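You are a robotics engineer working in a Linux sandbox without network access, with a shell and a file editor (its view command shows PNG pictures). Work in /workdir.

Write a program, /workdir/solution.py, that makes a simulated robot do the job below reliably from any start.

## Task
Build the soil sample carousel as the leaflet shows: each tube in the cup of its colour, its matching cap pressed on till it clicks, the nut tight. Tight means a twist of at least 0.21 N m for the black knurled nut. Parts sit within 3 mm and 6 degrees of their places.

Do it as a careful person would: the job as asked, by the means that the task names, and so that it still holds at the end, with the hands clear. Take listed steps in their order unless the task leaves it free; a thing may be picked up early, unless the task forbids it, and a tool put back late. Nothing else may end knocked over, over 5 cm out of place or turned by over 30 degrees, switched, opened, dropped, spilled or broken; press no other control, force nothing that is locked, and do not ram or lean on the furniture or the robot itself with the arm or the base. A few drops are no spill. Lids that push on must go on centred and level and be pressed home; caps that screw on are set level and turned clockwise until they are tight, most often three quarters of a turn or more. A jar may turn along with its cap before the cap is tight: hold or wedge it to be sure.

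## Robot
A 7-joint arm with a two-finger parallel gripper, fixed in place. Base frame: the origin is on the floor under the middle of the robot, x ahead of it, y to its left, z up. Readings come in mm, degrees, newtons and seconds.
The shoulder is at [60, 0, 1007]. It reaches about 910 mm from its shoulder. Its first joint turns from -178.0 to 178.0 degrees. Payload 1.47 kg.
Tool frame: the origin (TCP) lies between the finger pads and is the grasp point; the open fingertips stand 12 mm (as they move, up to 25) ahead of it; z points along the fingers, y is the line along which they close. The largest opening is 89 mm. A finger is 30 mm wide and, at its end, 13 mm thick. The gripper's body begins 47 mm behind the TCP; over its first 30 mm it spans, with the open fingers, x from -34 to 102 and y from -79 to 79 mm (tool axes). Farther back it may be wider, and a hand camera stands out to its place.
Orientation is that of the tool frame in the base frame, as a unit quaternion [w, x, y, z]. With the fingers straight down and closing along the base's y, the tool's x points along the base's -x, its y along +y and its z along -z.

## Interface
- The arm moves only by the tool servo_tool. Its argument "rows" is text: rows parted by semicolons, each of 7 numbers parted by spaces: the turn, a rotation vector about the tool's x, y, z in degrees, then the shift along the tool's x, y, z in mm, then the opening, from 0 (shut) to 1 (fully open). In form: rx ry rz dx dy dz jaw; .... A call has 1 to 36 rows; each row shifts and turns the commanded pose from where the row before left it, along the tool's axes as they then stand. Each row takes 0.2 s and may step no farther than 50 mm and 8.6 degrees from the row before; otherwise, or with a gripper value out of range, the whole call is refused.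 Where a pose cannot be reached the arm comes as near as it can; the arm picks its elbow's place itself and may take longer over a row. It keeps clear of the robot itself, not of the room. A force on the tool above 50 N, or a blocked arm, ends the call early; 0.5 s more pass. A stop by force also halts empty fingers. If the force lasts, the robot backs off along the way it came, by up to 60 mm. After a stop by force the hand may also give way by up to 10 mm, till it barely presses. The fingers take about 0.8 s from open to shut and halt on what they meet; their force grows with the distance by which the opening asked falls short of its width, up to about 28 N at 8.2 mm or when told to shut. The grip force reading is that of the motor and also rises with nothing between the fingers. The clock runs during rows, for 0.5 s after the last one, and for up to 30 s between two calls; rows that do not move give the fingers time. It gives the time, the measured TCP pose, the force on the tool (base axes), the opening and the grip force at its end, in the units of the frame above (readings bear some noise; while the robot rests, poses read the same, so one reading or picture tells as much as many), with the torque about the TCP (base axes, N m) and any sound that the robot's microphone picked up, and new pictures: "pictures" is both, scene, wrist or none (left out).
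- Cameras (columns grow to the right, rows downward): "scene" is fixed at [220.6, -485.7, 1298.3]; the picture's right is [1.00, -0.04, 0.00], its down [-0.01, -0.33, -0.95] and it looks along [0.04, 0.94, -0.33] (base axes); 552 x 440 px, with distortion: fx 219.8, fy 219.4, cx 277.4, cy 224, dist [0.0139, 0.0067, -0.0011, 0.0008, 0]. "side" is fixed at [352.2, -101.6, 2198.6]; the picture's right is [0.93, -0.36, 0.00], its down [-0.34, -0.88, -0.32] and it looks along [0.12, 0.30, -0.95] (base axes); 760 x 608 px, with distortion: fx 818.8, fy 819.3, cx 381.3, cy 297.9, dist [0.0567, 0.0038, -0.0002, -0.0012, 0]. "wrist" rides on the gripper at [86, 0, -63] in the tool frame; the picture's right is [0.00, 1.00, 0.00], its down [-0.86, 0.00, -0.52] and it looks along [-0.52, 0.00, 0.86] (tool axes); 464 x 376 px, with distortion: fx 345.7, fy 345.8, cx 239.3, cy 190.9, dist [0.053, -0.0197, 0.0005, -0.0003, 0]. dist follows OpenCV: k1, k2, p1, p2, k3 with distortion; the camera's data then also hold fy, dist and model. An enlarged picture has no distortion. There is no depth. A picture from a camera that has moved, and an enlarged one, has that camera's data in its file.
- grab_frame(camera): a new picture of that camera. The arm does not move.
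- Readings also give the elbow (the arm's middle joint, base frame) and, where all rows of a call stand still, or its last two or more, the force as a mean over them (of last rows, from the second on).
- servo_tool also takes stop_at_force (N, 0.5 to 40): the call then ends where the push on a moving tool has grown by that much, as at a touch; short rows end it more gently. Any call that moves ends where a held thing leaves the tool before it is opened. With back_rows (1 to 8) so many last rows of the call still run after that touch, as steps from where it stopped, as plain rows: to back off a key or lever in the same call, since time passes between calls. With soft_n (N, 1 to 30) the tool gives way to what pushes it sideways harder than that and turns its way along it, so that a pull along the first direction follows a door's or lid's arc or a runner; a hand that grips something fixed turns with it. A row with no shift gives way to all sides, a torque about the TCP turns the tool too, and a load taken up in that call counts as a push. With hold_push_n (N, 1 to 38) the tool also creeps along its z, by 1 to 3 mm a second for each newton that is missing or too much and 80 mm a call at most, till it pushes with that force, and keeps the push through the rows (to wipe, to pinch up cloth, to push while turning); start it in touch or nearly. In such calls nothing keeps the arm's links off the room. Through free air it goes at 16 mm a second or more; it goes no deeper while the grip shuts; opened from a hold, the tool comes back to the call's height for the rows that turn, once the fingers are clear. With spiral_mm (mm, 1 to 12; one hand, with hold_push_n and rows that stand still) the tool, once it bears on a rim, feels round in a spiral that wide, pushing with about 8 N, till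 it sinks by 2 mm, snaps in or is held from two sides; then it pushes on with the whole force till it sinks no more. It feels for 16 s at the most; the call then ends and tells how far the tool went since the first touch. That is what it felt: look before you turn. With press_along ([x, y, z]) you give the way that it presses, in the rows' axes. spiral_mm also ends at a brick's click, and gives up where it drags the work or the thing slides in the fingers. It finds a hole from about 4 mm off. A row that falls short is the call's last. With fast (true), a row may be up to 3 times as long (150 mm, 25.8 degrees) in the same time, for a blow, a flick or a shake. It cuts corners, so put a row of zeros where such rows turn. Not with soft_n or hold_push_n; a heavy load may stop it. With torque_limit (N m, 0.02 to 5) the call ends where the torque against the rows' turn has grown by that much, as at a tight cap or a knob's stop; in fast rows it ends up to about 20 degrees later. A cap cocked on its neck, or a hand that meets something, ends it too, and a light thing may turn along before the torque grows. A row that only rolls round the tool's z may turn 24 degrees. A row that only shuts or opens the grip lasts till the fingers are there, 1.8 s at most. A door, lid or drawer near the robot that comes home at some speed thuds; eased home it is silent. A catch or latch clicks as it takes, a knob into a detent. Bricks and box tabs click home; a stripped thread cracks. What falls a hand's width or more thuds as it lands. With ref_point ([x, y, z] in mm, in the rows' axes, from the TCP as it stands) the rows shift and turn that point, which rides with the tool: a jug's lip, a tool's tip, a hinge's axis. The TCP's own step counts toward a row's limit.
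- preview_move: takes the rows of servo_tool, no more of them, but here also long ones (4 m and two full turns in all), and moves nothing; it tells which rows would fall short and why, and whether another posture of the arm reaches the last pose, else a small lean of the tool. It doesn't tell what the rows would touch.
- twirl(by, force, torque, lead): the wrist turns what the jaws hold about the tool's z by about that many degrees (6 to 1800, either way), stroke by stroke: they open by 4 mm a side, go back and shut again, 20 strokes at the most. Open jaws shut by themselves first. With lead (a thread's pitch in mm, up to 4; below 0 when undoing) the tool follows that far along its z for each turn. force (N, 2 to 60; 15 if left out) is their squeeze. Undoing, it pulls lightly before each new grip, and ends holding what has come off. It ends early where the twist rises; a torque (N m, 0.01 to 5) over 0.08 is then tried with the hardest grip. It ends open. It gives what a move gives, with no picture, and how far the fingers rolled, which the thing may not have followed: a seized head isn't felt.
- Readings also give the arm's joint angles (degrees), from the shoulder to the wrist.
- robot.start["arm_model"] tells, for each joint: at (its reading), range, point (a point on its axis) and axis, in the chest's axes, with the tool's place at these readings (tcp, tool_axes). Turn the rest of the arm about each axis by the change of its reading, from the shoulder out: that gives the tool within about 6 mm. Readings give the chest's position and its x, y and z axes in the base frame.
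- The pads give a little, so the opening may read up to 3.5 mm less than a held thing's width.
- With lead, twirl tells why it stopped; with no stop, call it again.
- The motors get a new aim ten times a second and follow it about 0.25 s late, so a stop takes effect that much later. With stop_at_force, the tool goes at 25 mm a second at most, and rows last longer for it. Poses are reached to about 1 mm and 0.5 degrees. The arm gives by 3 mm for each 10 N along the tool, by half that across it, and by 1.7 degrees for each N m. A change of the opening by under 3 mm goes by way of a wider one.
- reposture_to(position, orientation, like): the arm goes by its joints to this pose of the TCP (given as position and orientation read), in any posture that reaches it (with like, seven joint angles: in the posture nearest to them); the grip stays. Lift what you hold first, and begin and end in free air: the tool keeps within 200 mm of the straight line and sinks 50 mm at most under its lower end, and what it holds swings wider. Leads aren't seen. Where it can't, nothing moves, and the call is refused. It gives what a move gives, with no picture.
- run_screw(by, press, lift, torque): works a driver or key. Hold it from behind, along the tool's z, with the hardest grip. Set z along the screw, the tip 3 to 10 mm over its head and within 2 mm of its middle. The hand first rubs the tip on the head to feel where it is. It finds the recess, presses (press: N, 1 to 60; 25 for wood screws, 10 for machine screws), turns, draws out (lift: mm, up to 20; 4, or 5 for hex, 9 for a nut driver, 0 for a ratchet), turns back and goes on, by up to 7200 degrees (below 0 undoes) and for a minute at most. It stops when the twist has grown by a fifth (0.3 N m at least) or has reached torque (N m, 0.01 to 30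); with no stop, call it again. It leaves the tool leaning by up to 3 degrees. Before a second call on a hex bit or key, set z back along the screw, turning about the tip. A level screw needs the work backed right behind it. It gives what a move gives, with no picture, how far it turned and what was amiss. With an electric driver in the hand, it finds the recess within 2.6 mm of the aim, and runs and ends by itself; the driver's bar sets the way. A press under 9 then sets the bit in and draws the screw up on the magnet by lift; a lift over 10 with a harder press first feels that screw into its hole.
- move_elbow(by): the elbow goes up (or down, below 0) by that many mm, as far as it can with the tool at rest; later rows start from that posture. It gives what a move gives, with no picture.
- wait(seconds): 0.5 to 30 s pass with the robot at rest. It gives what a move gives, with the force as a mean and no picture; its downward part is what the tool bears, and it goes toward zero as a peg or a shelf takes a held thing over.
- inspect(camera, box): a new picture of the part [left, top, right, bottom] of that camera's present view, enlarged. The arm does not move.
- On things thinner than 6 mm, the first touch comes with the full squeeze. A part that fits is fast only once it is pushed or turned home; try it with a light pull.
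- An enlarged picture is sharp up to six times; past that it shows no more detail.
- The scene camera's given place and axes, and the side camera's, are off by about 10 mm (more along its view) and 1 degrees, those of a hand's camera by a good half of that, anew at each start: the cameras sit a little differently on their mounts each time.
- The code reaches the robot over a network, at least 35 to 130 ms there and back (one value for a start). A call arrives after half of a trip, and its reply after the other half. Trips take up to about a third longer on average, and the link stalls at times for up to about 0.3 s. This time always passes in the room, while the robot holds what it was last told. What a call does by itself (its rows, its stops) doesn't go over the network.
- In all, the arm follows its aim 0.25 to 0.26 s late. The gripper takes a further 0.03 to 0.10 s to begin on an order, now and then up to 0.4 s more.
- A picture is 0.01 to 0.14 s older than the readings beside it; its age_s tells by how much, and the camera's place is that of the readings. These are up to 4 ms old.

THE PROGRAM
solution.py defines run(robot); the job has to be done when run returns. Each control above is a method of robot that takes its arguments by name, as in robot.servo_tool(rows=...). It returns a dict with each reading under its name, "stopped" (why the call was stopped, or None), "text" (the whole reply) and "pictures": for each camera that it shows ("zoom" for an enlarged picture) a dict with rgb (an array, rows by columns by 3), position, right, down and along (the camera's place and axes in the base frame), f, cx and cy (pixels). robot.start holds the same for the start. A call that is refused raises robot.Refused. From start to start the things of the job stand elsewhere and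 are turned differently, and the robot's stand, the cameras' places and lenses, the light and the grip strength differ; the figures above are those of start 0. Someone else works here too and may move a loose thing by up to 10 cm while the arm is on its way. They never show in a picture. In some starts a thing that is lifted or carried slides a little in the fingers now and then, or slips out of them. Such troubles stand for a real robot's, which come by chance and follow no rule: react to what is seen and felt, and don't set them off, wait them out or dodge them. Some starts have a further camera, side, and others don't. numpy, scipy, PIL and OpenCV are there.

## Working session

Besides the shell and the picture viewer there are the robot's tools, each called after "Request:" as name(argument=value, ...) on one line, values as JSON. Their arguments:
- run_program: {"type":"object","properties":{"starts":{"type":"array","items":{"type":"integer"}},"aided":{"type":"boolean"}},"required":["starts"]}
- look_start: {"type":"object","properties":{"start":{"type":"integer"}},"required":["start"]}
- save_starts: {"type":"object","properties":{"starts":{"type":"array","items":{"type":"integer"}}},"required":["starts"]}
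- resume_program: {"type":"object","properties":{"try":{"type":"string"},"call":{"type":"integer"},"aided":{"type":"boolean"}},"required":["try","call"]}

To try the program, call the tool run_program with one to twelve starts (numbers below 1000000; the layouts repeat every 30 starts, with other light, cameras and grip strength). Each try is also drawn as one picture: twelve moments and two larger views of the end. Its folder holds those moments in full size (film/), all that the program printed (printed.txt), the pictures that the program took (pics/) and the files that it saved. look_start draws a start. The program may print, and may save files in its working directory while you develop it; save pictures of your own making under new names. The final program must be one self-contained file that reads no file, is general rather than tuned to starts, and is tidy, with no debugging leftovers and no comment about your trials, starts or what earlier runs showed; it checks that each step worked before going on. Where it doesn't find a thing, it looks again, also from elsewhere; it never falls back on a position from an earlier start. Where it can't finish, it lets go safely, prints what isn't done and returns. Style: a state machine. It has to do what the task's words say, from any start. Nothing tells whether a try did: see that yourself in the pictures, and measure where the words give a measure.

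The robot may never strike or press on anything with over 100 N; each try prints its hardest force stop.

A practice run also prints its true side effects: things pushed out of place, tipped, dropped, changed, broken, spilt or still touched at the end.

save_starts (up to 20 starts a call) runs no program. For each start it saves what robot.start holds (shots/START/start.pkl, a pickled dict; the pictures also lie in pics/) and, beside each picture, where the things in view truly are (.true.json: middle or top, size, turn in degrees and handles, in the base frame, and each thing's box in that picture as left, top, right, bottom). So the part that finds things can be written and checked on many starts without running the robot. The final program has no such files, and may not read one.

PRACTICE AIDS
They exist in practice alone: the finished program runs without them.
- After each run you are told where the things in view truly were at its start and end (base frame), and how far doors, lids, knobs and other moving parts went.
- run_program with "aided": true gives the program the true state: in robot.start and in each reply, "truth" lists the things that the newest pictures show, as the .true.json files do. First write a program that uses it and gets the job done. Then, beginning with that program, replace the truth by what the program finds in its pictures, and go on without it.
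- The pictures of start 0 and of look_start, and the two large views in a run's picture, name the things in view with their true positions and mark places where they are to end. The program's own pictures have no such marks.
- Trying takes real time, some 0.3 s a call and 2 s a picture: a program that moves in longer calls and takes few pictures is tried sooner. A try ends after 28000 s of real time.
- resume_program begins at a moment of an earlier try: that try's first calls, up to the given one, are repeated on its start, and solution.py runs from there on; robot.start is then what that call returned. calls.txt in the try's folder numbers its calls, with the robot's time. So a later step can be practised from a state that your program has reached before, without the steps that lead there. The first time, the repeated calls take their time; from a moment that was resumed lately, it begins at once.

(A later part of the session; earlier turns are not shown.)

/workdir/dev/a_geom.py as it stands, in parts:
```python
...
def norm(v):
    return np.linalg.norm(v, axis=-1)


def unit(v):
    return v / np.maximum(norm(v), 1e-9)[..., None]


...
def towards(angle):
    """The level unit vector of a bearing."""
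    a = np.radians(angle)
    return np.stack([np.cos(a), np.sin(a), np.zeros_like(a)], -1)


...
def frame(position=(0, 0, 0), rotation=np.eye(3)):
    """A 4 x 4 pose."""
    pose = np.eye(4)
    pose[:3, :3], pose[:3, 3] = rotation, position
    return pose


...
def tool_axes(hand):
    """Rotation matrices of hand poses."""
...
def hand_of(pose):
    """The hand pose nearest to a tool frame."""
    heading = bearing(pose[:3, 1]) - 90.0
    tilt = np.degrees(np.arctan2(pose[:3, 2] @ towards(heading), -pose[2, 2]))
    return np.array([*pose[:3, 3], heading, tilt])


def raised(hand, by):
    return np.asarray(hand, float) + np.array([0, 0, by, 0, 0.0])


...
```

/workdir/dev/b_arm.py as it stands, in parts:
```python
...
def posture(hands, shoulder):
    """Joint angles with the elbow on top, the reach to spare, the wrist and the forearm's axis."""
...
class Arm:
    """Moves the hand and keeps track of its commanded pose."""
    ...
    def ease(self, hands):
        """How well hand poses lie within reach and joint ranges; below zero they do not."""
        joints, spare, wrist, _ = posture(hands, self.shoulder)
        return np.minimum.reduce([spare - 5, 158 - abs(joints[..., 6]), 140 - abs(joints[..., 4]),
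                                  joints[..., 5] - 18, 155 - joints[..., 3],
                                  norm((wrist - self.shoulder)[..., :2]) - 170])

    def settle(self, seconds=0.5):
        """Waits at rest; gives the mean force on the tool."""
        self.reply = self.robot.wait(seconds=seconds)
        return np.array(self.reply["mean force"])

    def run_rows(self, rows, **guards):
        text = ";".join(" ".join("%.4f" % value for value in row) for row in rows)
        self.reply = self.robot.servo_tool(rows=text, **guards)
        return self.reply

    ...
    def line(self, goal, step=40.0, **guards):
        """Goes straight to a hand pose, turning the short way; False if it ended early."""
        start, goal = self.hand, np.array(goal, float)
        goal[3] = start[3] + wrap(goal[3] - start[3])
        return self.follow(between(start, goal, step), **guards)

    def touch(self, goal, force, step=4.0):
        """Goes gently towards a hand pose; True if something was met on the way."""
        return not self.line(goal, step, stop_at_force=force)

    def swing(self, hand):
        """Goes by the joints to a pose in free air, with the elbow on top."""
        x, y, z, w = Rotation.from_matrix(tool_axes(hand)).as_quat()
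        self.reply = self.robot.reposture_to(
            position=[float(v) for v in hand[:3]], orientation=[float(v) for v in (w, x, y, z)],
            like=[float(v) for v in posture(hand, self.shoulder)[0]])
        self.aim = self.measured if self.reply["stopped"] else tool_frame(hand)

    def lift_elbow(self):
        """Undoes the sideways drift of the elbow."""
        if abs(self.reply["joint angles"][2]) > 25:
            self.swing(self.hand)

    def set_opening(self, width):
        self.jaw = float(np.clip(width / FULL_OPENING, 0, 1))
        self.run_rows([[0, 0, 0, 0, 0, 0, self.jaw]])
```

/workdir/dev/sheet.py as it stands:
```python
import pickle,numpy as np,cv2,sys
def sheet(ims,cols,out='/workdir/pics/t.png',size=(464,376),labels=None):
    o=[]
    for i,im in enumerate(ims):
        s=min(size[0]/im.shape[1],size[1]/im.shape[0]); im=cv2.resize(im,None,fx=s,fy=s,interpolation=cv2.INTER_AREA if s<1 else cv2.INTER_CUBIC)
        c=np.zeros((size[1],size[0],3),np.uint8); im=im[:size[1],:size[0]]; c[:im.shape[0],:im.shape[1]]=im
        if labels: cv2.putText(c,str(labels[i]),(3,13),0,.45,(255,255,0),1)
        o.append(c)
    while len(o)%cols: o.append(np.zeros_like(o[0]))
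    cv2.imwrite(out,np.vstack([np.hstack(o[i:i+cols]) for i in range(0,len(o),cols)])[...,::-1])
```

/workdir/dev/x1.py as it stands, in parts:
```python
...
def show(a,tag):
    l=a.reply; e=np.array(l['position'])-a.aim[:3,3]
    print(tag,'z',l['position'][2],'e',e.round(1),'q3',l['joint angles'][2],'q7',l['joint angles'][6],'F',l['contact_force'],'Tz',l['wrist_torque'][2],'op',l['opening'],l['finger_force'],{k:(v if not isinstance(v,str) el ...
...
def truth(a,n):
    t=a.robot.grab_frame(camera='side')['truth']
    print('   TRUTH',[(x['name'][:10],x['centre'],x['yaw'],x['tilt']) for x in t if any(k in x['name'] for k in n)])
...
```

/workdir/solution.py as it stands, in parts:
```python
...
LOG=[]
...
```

View /workdir/runs/010_start0/film.png

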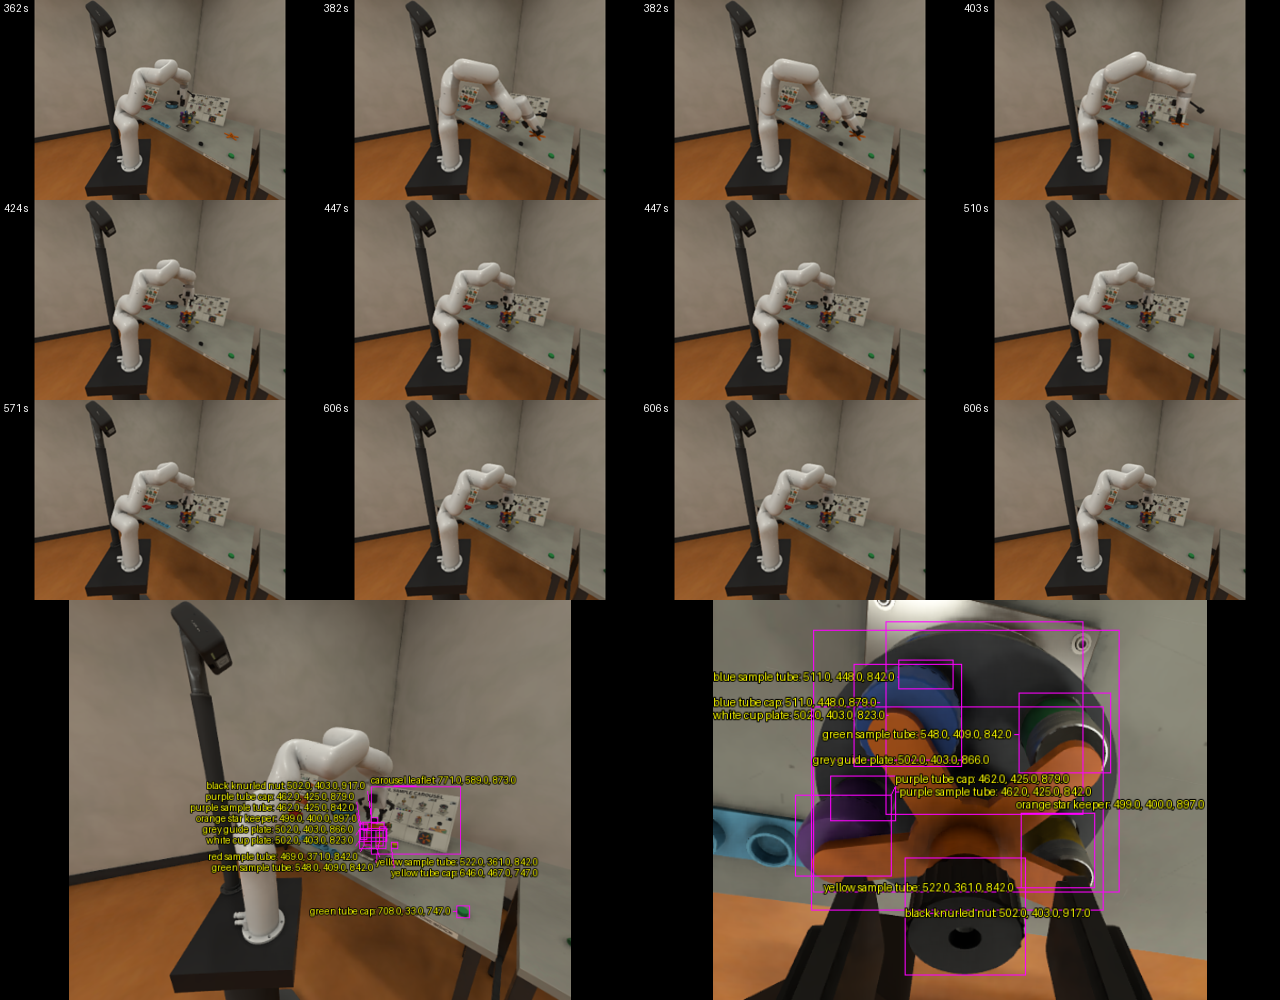

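```bash
cd /workdir
cat dev/a_geom.py dev/b_arm.py dev/x1.py > solution.py && cat >> solution.py <<'EOF'
def run(robot):
    a=Arm(robot); a.reply=robot.wait(seconds=.5); a.aim=a.measured; print(a.reply['text'])
    a.set_opening(0); show(a,'grip')
    for k in range(14):
        a.run_rows([[0,0,1.0 if k<8 else 3,0,0,0,0]]); print(k,round(hand_of(a.measured)[3],2),a.reply['wrist_torque'],a.reply.get('heard'))
    truth(a,['nut']); a.settle(1); print(a.reply['wrist_torque'])
    a.set_opening(45); a.run_rows([[0,0,-20,0,0,0,.5]]); a.set_opening(0)
    a.run_rows([[0,0,1.5,0,0,0,0]]*20,torque_limit=.24); print(a.reply['text']); truth(a,['nut'])
    a.set_opening(45); a.aim=a.measured; a.line(raised(a.hand,40)); a.set_opening(0); a.touch(raised(a.hand,-50),3,2); print(a.reply['stopped']);  print({k:v for k,v in a.reply.items() if k.startswith('stopped ')})
EOF
```

```text
(no output)
```

Request:
resume_program(try="010_start0", call=335, aided=true)

```text
start 0: the program ran to its end; ended at 631 s after 27 calls; force stops 0; side effects: sc knob is still touched; picture: runs/011_start0/film.png
truly, at the start (base frame, mm): brass collar middle [499.0, 246.0, 744.0], turned -73.0 degrees; white cup plate middle [386.0, 595.0, 762.0], turned -112.0 degrees; grey guide plate middle [694.0, 337.0, 761.0], turned -124.0 degrees; orange star keeper middle [853.0, 243.0, 750.0], turned -142.0 degrees; red sample tube middle [403.0, 271.0, 777.0], turned -142.0 degrees; yellow sample tube middle [520.0, 358.0, 783.0], turned 5.0 degrees; green sample tube middle [248.0, 646.0, 777.0], turned -167.0 degrees; blue sample tube middle [213.0, 610.0, 777.0], turned -71.0 degrees; purple sample tube middle [385.0, 344.0, 777.0], turned 92.0 degrees; red tube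 cap middle [545.0, 559.0, 747.0], turned -15.0 degrees; yellow tube cap middle [646.0, 467.0, 747.0], turned -116.0 degrees; green tube cap middle [708.0, 33.0, 747.0], turned -120.0 degrees; blue tube cap middle [615.0, 235.0, 747.0], turned 176.0 degrees; purple tube cap middle [563.0, 299.0, 747.0], turned -3.0 degrees; black knurled nut middle [555.0, 139.0, 750.0], turned 157.0 degrees
truly, at the end (base frame, mm): white cup plate middle [502.0, 403.0, 823.0], turned -46.0 degrees; grey guide plate middle [502.0, 403.0, 866.0], turned -46.0 degrees; orange star keeper middle [499.0, 400.0, 897.0], turned -44.0 degrees; red sample tube middle [469.0, 371.0, 842.0], turned -129.0 degrees; yellow sample tube middle [522.0, 361.0, 842.0], turned 58.0 degrees; green sample tube middle [548.0, 409.0, 842.0], turned 156.0 degrees; blue sample tube middle [511.0, 448.0, 842.0], turned -35.0 degrees; purple sample tube middle [462.0, 425.0, 842.0], turned 26.0 degrees; yellow tube cap middle [646.0, 467.0, 747.0], turned -116.0 degrees; green tube cap middle [708.0, 33.0, 747.0], turned -120.0 degrees; blue tube cap middle [511.0, 448.0, 879.0], turned -134.0 degrees; purple tube cap middle [462.0, 425.0, 879.0], turned -103.0 degrees; black knurled nut middle [502.0, 403.0, 917.0], turned 148.0 degrees; carousel leaflet middle [771.0, 589.0, 873.0], turned -38.0 degrees
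clock: 604.9
position: [502.3, 403.3, 941.0]
orientation: [-0.004, 0.832, 0.555, 0.002]
contact_force: [0.1, 0.0, 0.2]
mean force: [-0.08, -0.11, 0.03]
wrist_torque: [0.0, -0.02, -0.04]
opening: 47.7
finger_force: 0.1
joint angles: [26.4, 27.3, 20.3, 86.5, -9.5, 67.7, -19.3]
elbow: [210.9, 91.9, 1243.6]
chest position: [0.1, -0.1, 1007.1]
chest axes: [[1.0, 0.0, 0.0], [0.0, 1.0, 0.0], [0.0, 0.0, 1.0]]
grip z 941.0 e [0. 0. 0.] q3 20.3 q7 -19.3 F [-0.4, 0.4, 0.4] Tz -0.01 op 31.5 27.5 
0 -112.84 [0.01, 0.04, 0.33] None
1 -113.92 [-0.11, -0.17, 0.38] None
2 -115.0 [-0.02, -0.13, 0.36] None
3 -116.15 [0.03, 0.08, 0.31] None
4 -117.07 [-0.05, -0.02, 0.32] None
5 -118.15 [-0.06, -0.11, 0.37] None
6 -118.92 [0.03, -0.02, 0.36] None
7 -120.1 [-0.07, -0.06, 0.29] None
8 -123.03 [-0.03, -0.02, 0.31] None
9 -126.25 [0.03, 0.02, 0.21] None
10 -129.18 [-0.03, -0.07, 0.19] None
11 -132.46 [-0.08, -0.11, 0.11] None
12 -134.86 [-0.01, -0.04, 0.34] None
13 -138.06 [-0.01, -0.04, 0.44] None
   TRUTH [('black knur', [502.0, 403.0, 917.0], 148.0, 0)]
[-0.32, -0.18, 0.27]
clock: 623.2
position: [502.7, 403.9, 941.0]
orientation: [-0.002, 0.865, 0.502, 0.002]
contact_force: [1.2, 0.3, -0.5]
wrist_torque: [-0.1, -0.14, -0.23]
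opening: 31.8
finger_force: 27.4
joint angles: [27.4, 27.3, 19.1, 86.2, -9.1, 67.8, -12.4]
elbow: [211.5, 96.7, 1242.7]
joints allow a turn about the tool's z of: [200.0, -180.0]
chest position: [0.1, -0.1, 1007.1]
chest axes: [[1.0, 0.0, 0.0], [0.0, 1.0, 0.0], [0.0, 0.0, 1.0]]
stopped in row 3: the torque grew by the amount asked; the commanded pose is now the measured one
   TRUTH [('black knur', [502.0, 403.0, 917.0], 148.0, 0)]
stopped in row 18: the force on the tool changed by as much as was asked; the commanded pose now lies on the row's line, as far along as the tool got
{'stopped in row 18': "the force on the tool changed by as much as was asked; the commanded pose now lies on the row's line, as far along as the tool got"}
```

```bash
cd /workdir && cat runs/011_start0/printed.txt | cut -c1-400 | head -40
```

```text
clock: 604.9
position: [502.3, 403.3, 941.0]
orientation: [-0.004, 0.832, 0.555, 0.002]
contact_force: [0.1, 0.0, 0.2]
mean force: [-0.08, -0.11, 0.03]
wrist_torque: [0.0, -0.02, -0.04]
opening: 47.7
finger_force: 0.1
joint angles: [26.4, 27.3, 20.3, 86.5, -9.5, 67.7, -19.3]
elbow: [210.9, 91.9, 1243.6]
chest position: [0.1, -0.1, 1007.1]
chest axes: [[1.0, 0.0, 0.0], [0.0, 1.0, 0.0], [0.0, 0.0, 1.0]]
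grip z 941.0 e [0. 0. 0.] q3 20.3 q7 -19.3 F [-0.4, 0.4, 0.4] Tz -0.01 op 31.5 27.5 
0 -112.84 [0.01, 0.04, 0.33] None
1 -113.92 [-0.11, -0.17, 0.38] None
2 -115.0 [-0.02, -0.13, 0.36] None
3 -116.15 [0.03, 0.08, 0.31] None
4 -117.07 [-0.05, -0.02, 0.32] None
5 -118.15 [-0.06, -0.11, 0.37] None
6 -118.92 [0.03, -0.02, 0.36] None
7 -120.1 [-0.07, -0.06, 0.29] None
8 -123.03 [-0.03, -0.02, 0.31] None
9 -126.25 [0.03, 0.02, 0.21] None
10 -129.18 [-0.03, -0.07, 0.19] None
11 -132.46 [-0.08, -0.11, 0.11] None
12 -134.86 [-0.01, -0.04, 0.34] None
13 -138.06 [-0.01, -0.04, 0.44] None
   TRUTH [('black knur', [502.0, 403.0, 917.0], 148.0, 0)]
[-0.32, -0.18, 0.27]
clock: 623.2
position: [502.7, 403.9, 941.0]
orientation: [-0.002, 0.865, 0.502, 0.002]
contact_force: [1.2, 0.3, -0.5]
wrist_torque: [-0.1, -0.14, -0.23]
opening: 31.8
finger_force: 27.4
joint angles: [27.4, 27.3, 19.1, 86.2, -9.1, 67.8, -12.4]
elbow: [211.5, 96.7, 1242.7]
joints allow a turn about the tool's z of: [200.0, -180.0]
chest position: [0.1, -0.1, 1007.1]
```

```bash
cd /workdir
cat dev/a_geom.py dev/b_arm.py > solution.py && cat >> solution.py <<'EOF'
import pickle
def run(robot):
    a=Arm(robot); LOG=[]
    H,W=robot.start['pictures']['wrist']['rgb'].shape[:2]
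    def snap(tag):
        a.settle(); r=robot.inspect(camera='wrist',box=[0,0,W,H])
        LOG.append(dict(tag=tag,pic=list(r['pictures'].values())[0],tool=a.measured,aim=a.aim,truth=r.get('truth'),q=a.reply['joint angles'],op=a.opening))
    def pose(az,r,z,tilt):
        h=np.array([0,0,0,az+180,tilt],float); R=tool_axes(h)
        h[:3]=np.array([*a.shoulder[:2],z])+r*towards(az)-R@[86,0,-63]; return h
    P=[pose(az,440,1200,-31) for az in (100,70,40,10,-20,-50)]+[pose(az,600,1230,-55) for az in np.linspace(-52,102,8)]
    print(a.ease(np.array(P)).round(), P[0].round(), P[-1].round(), W,H)
    a.swing(P[0])
    for h in P:
        if not a.line(h,48): print('short')
        snap('a'); a.line(np.array([*(h[:3]+tool_axes(h)[:,1]*60),*h[3:]]),48); snap('b'); a.lift_elbow()
    st={k:v for k,v in robot.start.items() if k not in('pictures',)}; st['wrist']={k:v for k,v in robot.start['pictures']['wrist'].items()}
    pickle.dump(dict(log=LOG,start=st),open('log.pkl','wb'))
EOF
```

```text
(no output)
```

Request:
run_program(starts=[0,11], aided=true)

```text
start 0: the program ran to its end; ended at 87 s after 90 calls; force stops 0; side effects: none; picture: runs/012_start0/film.png
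truly, at the start (base frame, mm): brass collar middle [499.0, 246.0, 744.0], turned -73.0 degrees; white cup plate middle [386.0, 595.0, 762.0], turned -112.0 degrees; grey guide plate middle [694.0, 337.0, 761.0], turned -124.0 degrees; orange star keeper middle [853.0, 243.0, 750.0], turned -142.0 degrees; red sample tube middle [403.0, 271.0, 777.0], turned -142.0 degrees; yellow sample tube middle [520.0, 358.0, 783.0], turned 5.0 degrees; green sample tube middle [248.0, 646.0, 777.0], turned -167.0 degrees; blue sample tube middle [213.0, 610.0, 777.0], turned -71.0 degrees; purple sample tube middle [385.0, 344.0, 777.0], turned 92.0 degrees; red tube cap middle [545.0, 559.0, 747.0], turned -15.0 degrees; yellow tube cap middle [646.0, 467.0, 747.0], turned -116.0 degrees; green tube cap middle [708.0, 33.0, 747.0], turned -120.0 degrees; blue tube cap middle [615.0, 235.0, 747.0], turned 176.0 degrees; purple tube cap middle [563.0, 299.0, 747.0], turned -3.0 degrees; black knurled nut middle [555.0, 139.0, 750.0], turned 157.0 degrees
truly, at the end (base frame, mm): brass collar middle [499.0, 246.0, 744.0], turned -73.0 degrees; white cup plate middle [386.0, 595.0, 762.0], turned -112.0 degrees; grey guide plate middle [694.0, 337.0, 761.0], turned -124.0 degrees; orange star keeper middle [853.0, 243.0, 750.0], turned -142.0 degrees; red sample tube middle [403.0, 271.0, 777.0], turned -142.0 degrees; yellow sample tube middle [520.0, 358.0, 783.0], turned 5.0 degrees; green sample tube middle [248.0, 646.0, 777.0], turned -167.0 degrees; blue sample tube middle [213.0, 610.0, 777.0], turned -71.0 degrees; purple sample tube middle [385.0, 344.0, 777.0], turned 92.0 degrees; red tube cap middle [545.0, 559.0, 747.0], turned -15.0 degrees; yellow tube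 cap middle [646.0, 467.0, 747.0], turned -116.0 degrees; green tube cap middle [708.0, 33.0, 747.0], turned -120.0 degrees; blue tube cap middle [615.0, 235.0, 747.0], turned 176.0 degrees; purple tube cap middle [563.0, 299.0, 747.0], turned -3.0 degrees; black knurled nut middle [555.0, 139.0, 750.0], turned 157.0 degrees; new cell middle [-78.0, 841.0, 777.0], turned -45.0 degrees
[ 14.  14.  14.  14.  14.  14. -13. -13. -13. -13. -13. -13. -13. -13.] [  -9.  393. 1102.  280.  -31.] [ -65.  589. 1123.  282.  -55.] 464 376

start 11: the program ran to its end; ended at 88 s after 89 calls; force stops 0; side effects: none; picture: runs/012_start11/film.png
truly, at the start (base frame, mm): brass collar middle [741.0, -102.0, 744.0], turned -53.0 degrees; white cup plate middle [667.0, 125.0, 762.0], turned -88.0 degrees; grey guide plate middle [671.0, -253.0, 761.0], turned -88.0 degrees; orange star keeper middle [598.0, -435.0, 750.0], turned 17.0 degrees; red sample tube middle [570.0, 20.0, 777.0], turned -58.0 degrees; yellow sample tube middle [669.0, 283.0, 777.0], turned -92.0 degrees; green sample tube middle [758.0, 248.0, 777.0], turned -22.0 degrees; blue sample tube middle [709.0, -194.0, 758.0], turned -158.0 degrees; purple sample tube middle [596.0, -46.0, 783.0], turned -21.0 degrees; red tube cap middle [482.0, -427.0, 747.0], turned -48.0 degrees; yellow tube cap middle [478.0, -232.0, 747.0], turned -179.0 degrees; green tube cap middle [562.0, -264.0, 747.0], turned 83.0 degrees; blue tube cap middle [739.0, -14.0, 747.0], turned -153.0 degrees; purple tube cap middle [471.0, -25.0, 747.0], turned -68.0 degrees; black knurled nut middle [537.0, -144.0, 750.0], turned -86.0 degrees
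truly, at the end (base frame, mm): brass collar middle [741.0, -102.0, 744.0], turned -53.0 degrees; white cup plate middle [667.0, 125.0, 762.0], turned -88.0 degrees; grey guide plate middle [671.0, -253.0, 761.0], turned -88.0 degrees; orange star keeper middle [598.0, -435.0, 750.0], turned 17.0 degrees; red sample tube middle [570.0, 20.0, 777.0], turned -58.0 degrees; yellow sample tube middle [669.0, 283.0, 777.0], turned -92.0 degrees; green sample tube middle [758.0, 248.0, 777.0], turned -22.0 degrees; blue sample tube middle [709.0, -194.0, 758.0], turned -158.0 degrees; purple sample tube middle [596.0, -46.0, 783.0], turned -21.0 degrees; red tube cap middle [482.0, -427.0, 747.0], turned -48.0 degrees; yellow tube cap middle [478.0, -232.0, 747.0], turned -179.0 degrees; green tube cap middle [562.0, -264.0, 747.0], turned 83.0 degrees; blue tube cap middle [739.0, -14.0, 747.0], turned -153.0 degrees; purple tube cap middle [471.0, -25.0, 747.0], turned -68.0 degrees; black knurled nut middle [537.0, -144.0, 750.0], turned -86.0 degrees
[ 14.  14.  14.  14.  14.  14. -13. -13. -13. -13. -13. -13. -13. -13.] [  -9.  393. 1102.  280.  -31.] [ -65.  589. 1123.  282.  -55.] 464 376
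```

```bash
ls /workdir/runs
```

```text
002_start1
004_start0
005_start0
006_start0
007_start0
008_start0
009_start0
010_start0
011_start0
012_start0
012_start11
```

```bash
cd /workdir && cat > dev/t.py <<'EOF'
import pickle,sys; sys.path.insert(0,'dev')
from sheet import sheet
D=pickle.load(open('runs/012_start11/log.pkl','rb')); L=D['log']
print({k:(v if k!='rgb' else v.shape) for k,v in L[0]['pic'].items()}); print({k:(v if k!='rgb' else v.shape) for k,v in D['start']['wrist'].items()})
print([ (l['q'][2],l['q'][5]) for l in L[::2]])
sheet([l['pic']['rgb'] for l in L[::2]],4,size=(400,324))
EOF
python3 dev/t.py
```

```text
{'position': array([ -16.1,  433.6, 1200.8]), 'right': array([9.841e-01, 1.771e-01, 3.000e-04]), 'down': array([ 1.771e-01, -9.841e-01,  3.000e-04]), 'along': array([ 4.e-04, -2.e-04, -1.e+00]), 'f': 352.3, 'cx': 238.8, 'cy': 193.0, 'age_s': 0.02, 'rgb': (380, 464, 3)}
{'position': array([ 201.9,  141.8, 1259.9]), 'right': array([-0.0015,  1.    , -0.001 ]), 'down': array([0.856 , 0.0018, 0.5169]), 'along': array([ 5.169e-01, -1.000e-04, -8.560e-01]), 'f': 345.7, 'cx': 239.3, 'cy': 190.9, 'fy': 345.8, 'dist': array([ 0.053 , -0.0197,  0.0005, -0.0003,  0.    ]), 'model': 'radial', 'age_s': 0.027, 'rgb': (376, 464, 3)}
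[(1.8, 47.2), (-6.6, 47.3), (-14.5, 48.6), (-22.1, 51.7), (-1.8, 47.6), (-10.2, 47.7), (-17.7, 5.4), (19.1, 5.3), (32.2, 5.8), (39.6, 6.2), (20.3, 5.4), (30.7, 6.3), (41.1, 6.9), (25.0, 5.9)]
```

View /workdir/pics/t.png

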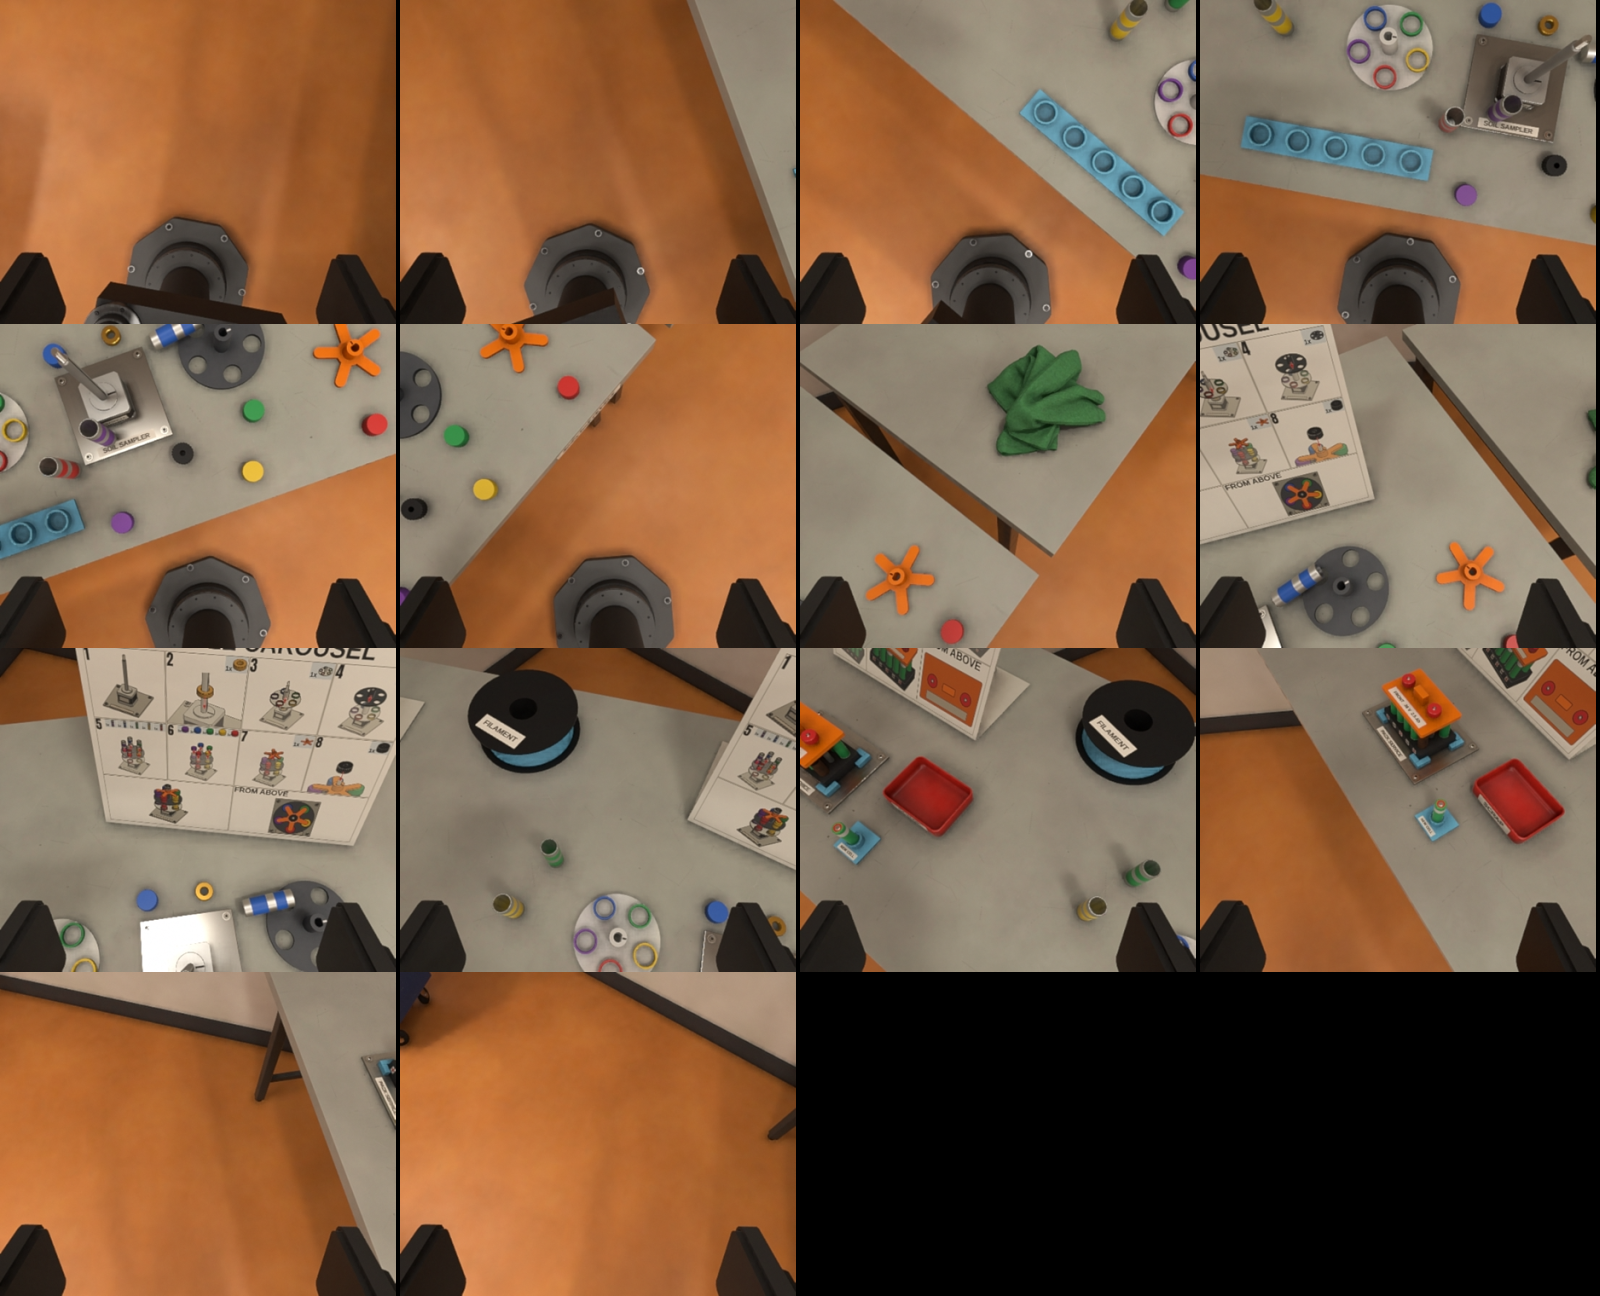

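```bash
cd /workdir && cat > dev/t.py <<'EOF'
import pickle,sys,time; sys.path.insert(0,'dev')
from sheet import sheet
from a_geom import *
D=pickle.load(open('runs/012_start%s/log.pkl'%sys.argv[1],'rb')); L=D['log']
def cam(p): return frame(p['position'],np.array([p['right'],p['down'],p['along']]).T)
M=np.array([np.linalg.inv(l['tool'])@cam(l['pic']) for l in L]); print(M[:,:3,3].mean(0),M[:,:3,3].std(0),Rotation.from_matrix(M[0,:3,:3].T@M[:,:3,:3]).as_rotvec(degrees=True).std(0))
pts=[];ims=[]
t0=time.time()
for a,b in zip(L[::2],L[1::2]):
    A,B=cam(a['pic']),cam(b['pic']); p=a['pic']; K=np.array([[p['f'],0,p['cx']],[0,p['f'],p['cy']],[0,0,1]]); h,w=p['rgb'].shape[:2]
    x=unit(B[:3,3]-A[:3,3]); y=unit(np.cross(A[:3,2],x)); R=np.stack([x,y,np.cross(x,y)],1); base=norm(B[:3,3]-A[:3,3])
    I=[cv2.warpPerspective(v['pic']['rgb'],K@R.T@C[:3,:3]@np.linalg.inv(K),(w,h),borderMode=cv2.BORDER_REPLICATE) for v,C in ((a,A),(b,B))]
    sg=cv2.StereoSGBM_create(32,80,5,P1=300,P2=1500,disp12MaxDiff=1,uniquenessRatio=15,speckleWindowSize=60,speckleRange=1)
    P=[cv2.copyMakeBorder(i,0,0,112,0,cv2.BORDER_CONSTANT) for i in I]
    d=sg.compute(*P)[:,112:]/16.
    g=np.linalg.norm(cv2.Sobel(cv2.GaussianBlur(np.sqrt(I[0].astype(np.float32)),(0,0),1),-1,1,0),axis=2)/8
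    v,u=np.nonzero((d>32)&(g>.15)&(np.arange(w)>d+2)); z=p['f']*base/d[v,u]
    X=np.c_[(u-p['cx'])/p['f']*z,(v-p['cy'])/p['f']*z,z]@R.T+A[:3,3]; pts.append(X)
    im=I[0]//2; im[v,u]=cv2.applyColorMap(np.clip((X[:,2]-720)*1.5,0,255).astype(np.uint8)[:,None],cv2.COLORMAP_JET)[:,0,::-1] if len(X) else 0; ims.append(im)
print(time.time()-t0)
X=np.vstack(pts); X=X[X[:,2]>715]; X=X[np.argsort(X[:,2])]
m=np.zeros((1000,800,3),np.uint8); u=((X[:,0]+300)/2).astype(int).clip(0,799); v=((1200-X[:,1])/2).astype(int).clip(0,999); m[v,u]=cv2.applyColorMap(np.clip((X[:,2]-720)*1.5,0,255).astype(np.uint8)[:,None],cv2.COLORMAP_JET)[:,0,::-1]
sheet([ims[i] for i in (3,4,8,9,10,7)],2,size=(400,333)); cv2.imwrite('pics/t.png',np.hstack([cv2.imread('pics/t.png'),m[:999,:,::-1]]))
EOF
python3 dev/t.py 11
```

```text
[ 86.70585689  -0.28912441 -63.28937944] [0.32429469 0.43799177 0.32571709] [0.06967305 0.05000853 0.03858567]
1.269406795501709
```

View /workdir/pics/t.png

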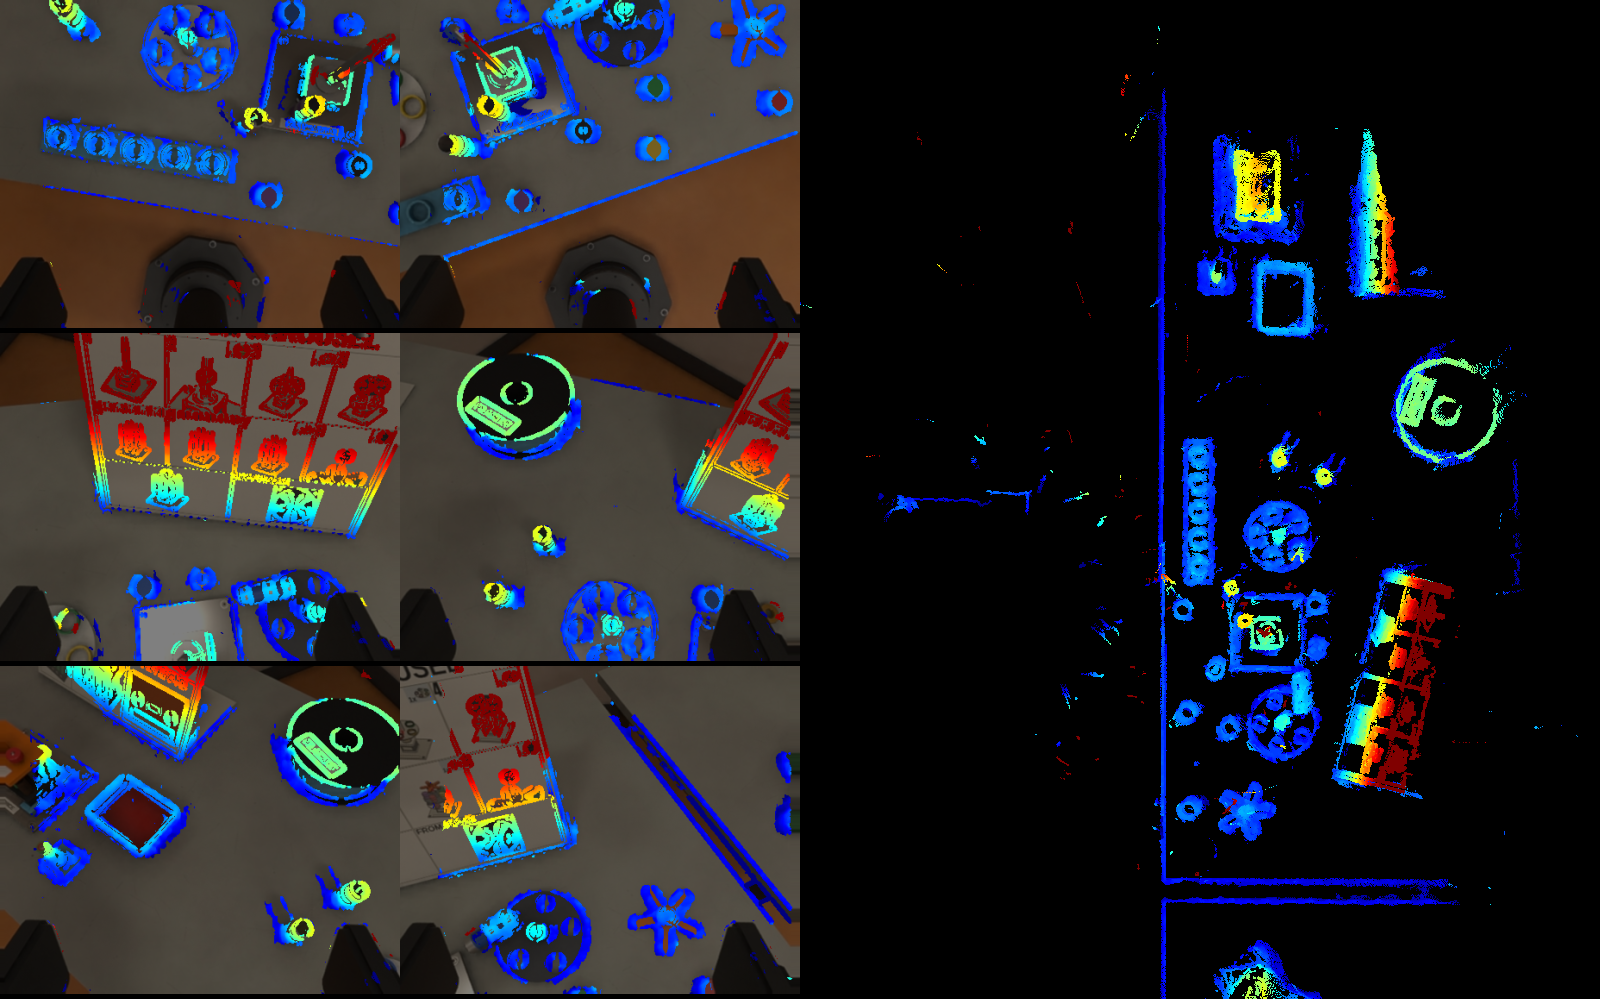

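```bash
cd /workdir
cat > dev/t.py <<'EOF'
import pickle,sys,time; sys.path.insert(0,'dev')
from a_geom import *
src=open('dev/a_geom.py').read()+open('dev/b_arm.py').read(); exec(src)
for n in range(20):
    s=pickle.load(open('shots/%d/start.pkl'%n,'rb')); print(n,(np.array(s['chest position'])+np.array(s['arm_model']['point'][1])).round(),s['position'],s['pictures']['wrist']['f'],s['pictures']['wrist']['rgb'].shape,end=' | ')
sh=np.array([60,0,1007.])
for tilt in (-46,-50,-55):
  for r in (600,650,700):
    o=[]
    for z in (1230,1280,1330):
        h=np.array([0,0,0,180,tilt],float); h[:3]=np.array([60+r,0,z])-tool_axes(h)@[86,0,-63]; j,sp,_,_=posture(h,sh); o.append((z,round(j[5]),round(sp)))
    print(tilt,r,o)
EOF
python3 dev/t.py
```

```text
0 [  60.   -0. 1007.] [140.2, 424.1, 1122.8] 345.7 (376, 464, 3) | 1 [  60.   -0. 1007.] [398.6, 293.4, 1189.9] 345.7 (376, 464, 3) | 2 [  60.    0. 1007.] [386.2, -78.1, 1186.8] 345.7 (376, 464, 3) | 3 [  60.    0. 1007.] [389.0, -44.2, 1143.8] 345.7 (376, 464, 3) | 4 [  60.   -0. 1007.] [246.2, 391.9, 1206.4] 345.7 (376, 464, 3) | 5 [  60.    0. 1007.] [388.7, 48.3, 1198.9] 345.7 (376, 464, 3) | 6 [  60.    0. 1007.] [452.8, 95.3, 1148.8] 345.7 (376, 464, 3) | 7 [  60.    0. 1007.] [380.2, 322.2, 1139.2] 345.7 (376, 464, 3) | 8 [  60.    0. 1007.] [391.3, 8.9, 1124.4] 345.7 (376, 464, 3) | 9 [  60.   -0. 1007.] [416.1, 170.3, 1117.9] 345.7 (376, 464, 3) | 10 [  60.    0. 1007.] [451.8, 196.0, 1136.2] 345.7 (376, 464, 3) | 11 [  60.   -0. 1007.] [287.7, 141.2, 1196.5] 345.7 (376, 464, 3) | 12 [  60.    0. 1007.] [-18.4, 435.1, 1153.9] 345.7 (376, 464, 3) | 13 [  60.    0. 1007.] [383.5, -289.7, 1200.0] 345.7 (376, 464, 3) | 14 [  60.    0. 1007.] [397.6, 8.0, 1148.6] 345.7 (376, 464, 3) | 15 [  60.   -0. 1007.] [316.3, 337.9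, 1201.0] 345.7 (376, 464, 3) | 16 [  60.    0. 1007.] [406.6, -63.8, 1129.7] 345.7 (376, 464, 3) | 17 [  60.    0. 1007.] [491.4, -205.9, 1156.9] 345.7 (376, 464, 3) | 18 [  60.   -0. 1007.] [400.6, 183.1, 1164.4] 345.7 (376, 464, 3) | 19 [  60.    0. 1007.] [52.6, 398.9, 1126.3] 345.7 (376, 464, 3) | -46 600 [(1230, 21, 223), (1280, 29, 194), (1330, 37, 161)]
-46 650 [(1230, 22, 181), (1280, 30, 154), (1330, 38, 124)]
-46 700 [(1230, 24, 137), (1280, 32, 112), (1330, 41, 84)]
-50 600 [(1230, 14, 233), (1280, 22, 205), (1330, 30, 173)]
-50 650 [(1230, 15, 189), (1280, 23, 164), (1330, 31, 134)]
-50 700 [(1230, 17, 145), (1280, 25, 121), (1330, 34, 94)]
-55 600 [(1230, 6, 242), (1280, 14, 216), (1330, 22, 186)]
-55 650 [(1230, 7, 198), (1280, 15, 174), (1330, 23, 146)]
-55 700 [(1230, 9, 152), (1280, 17, 130), (1330, 25, 105)]
```

```bash
cd /workdir && sed -i 's/P=\[pose(az,440,1200,-31).*/P=[pose(az,450,1190,-31) for az in (100,70,40,10,-20,-50)]+[pose(az,650,1270,-50) for az in np.linspace(-50,100,7)]/; /print(a.ease(np.array(P))/d' solution.py && grep -n "P=\[" solution.py
```

```text
259:    P=[pose(az,450,1190,-31) for az in (100,70,40,10,-20,-50)]+[pose(az,650,1270,-50) for az in np.linspace(-50,100,7)]
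```

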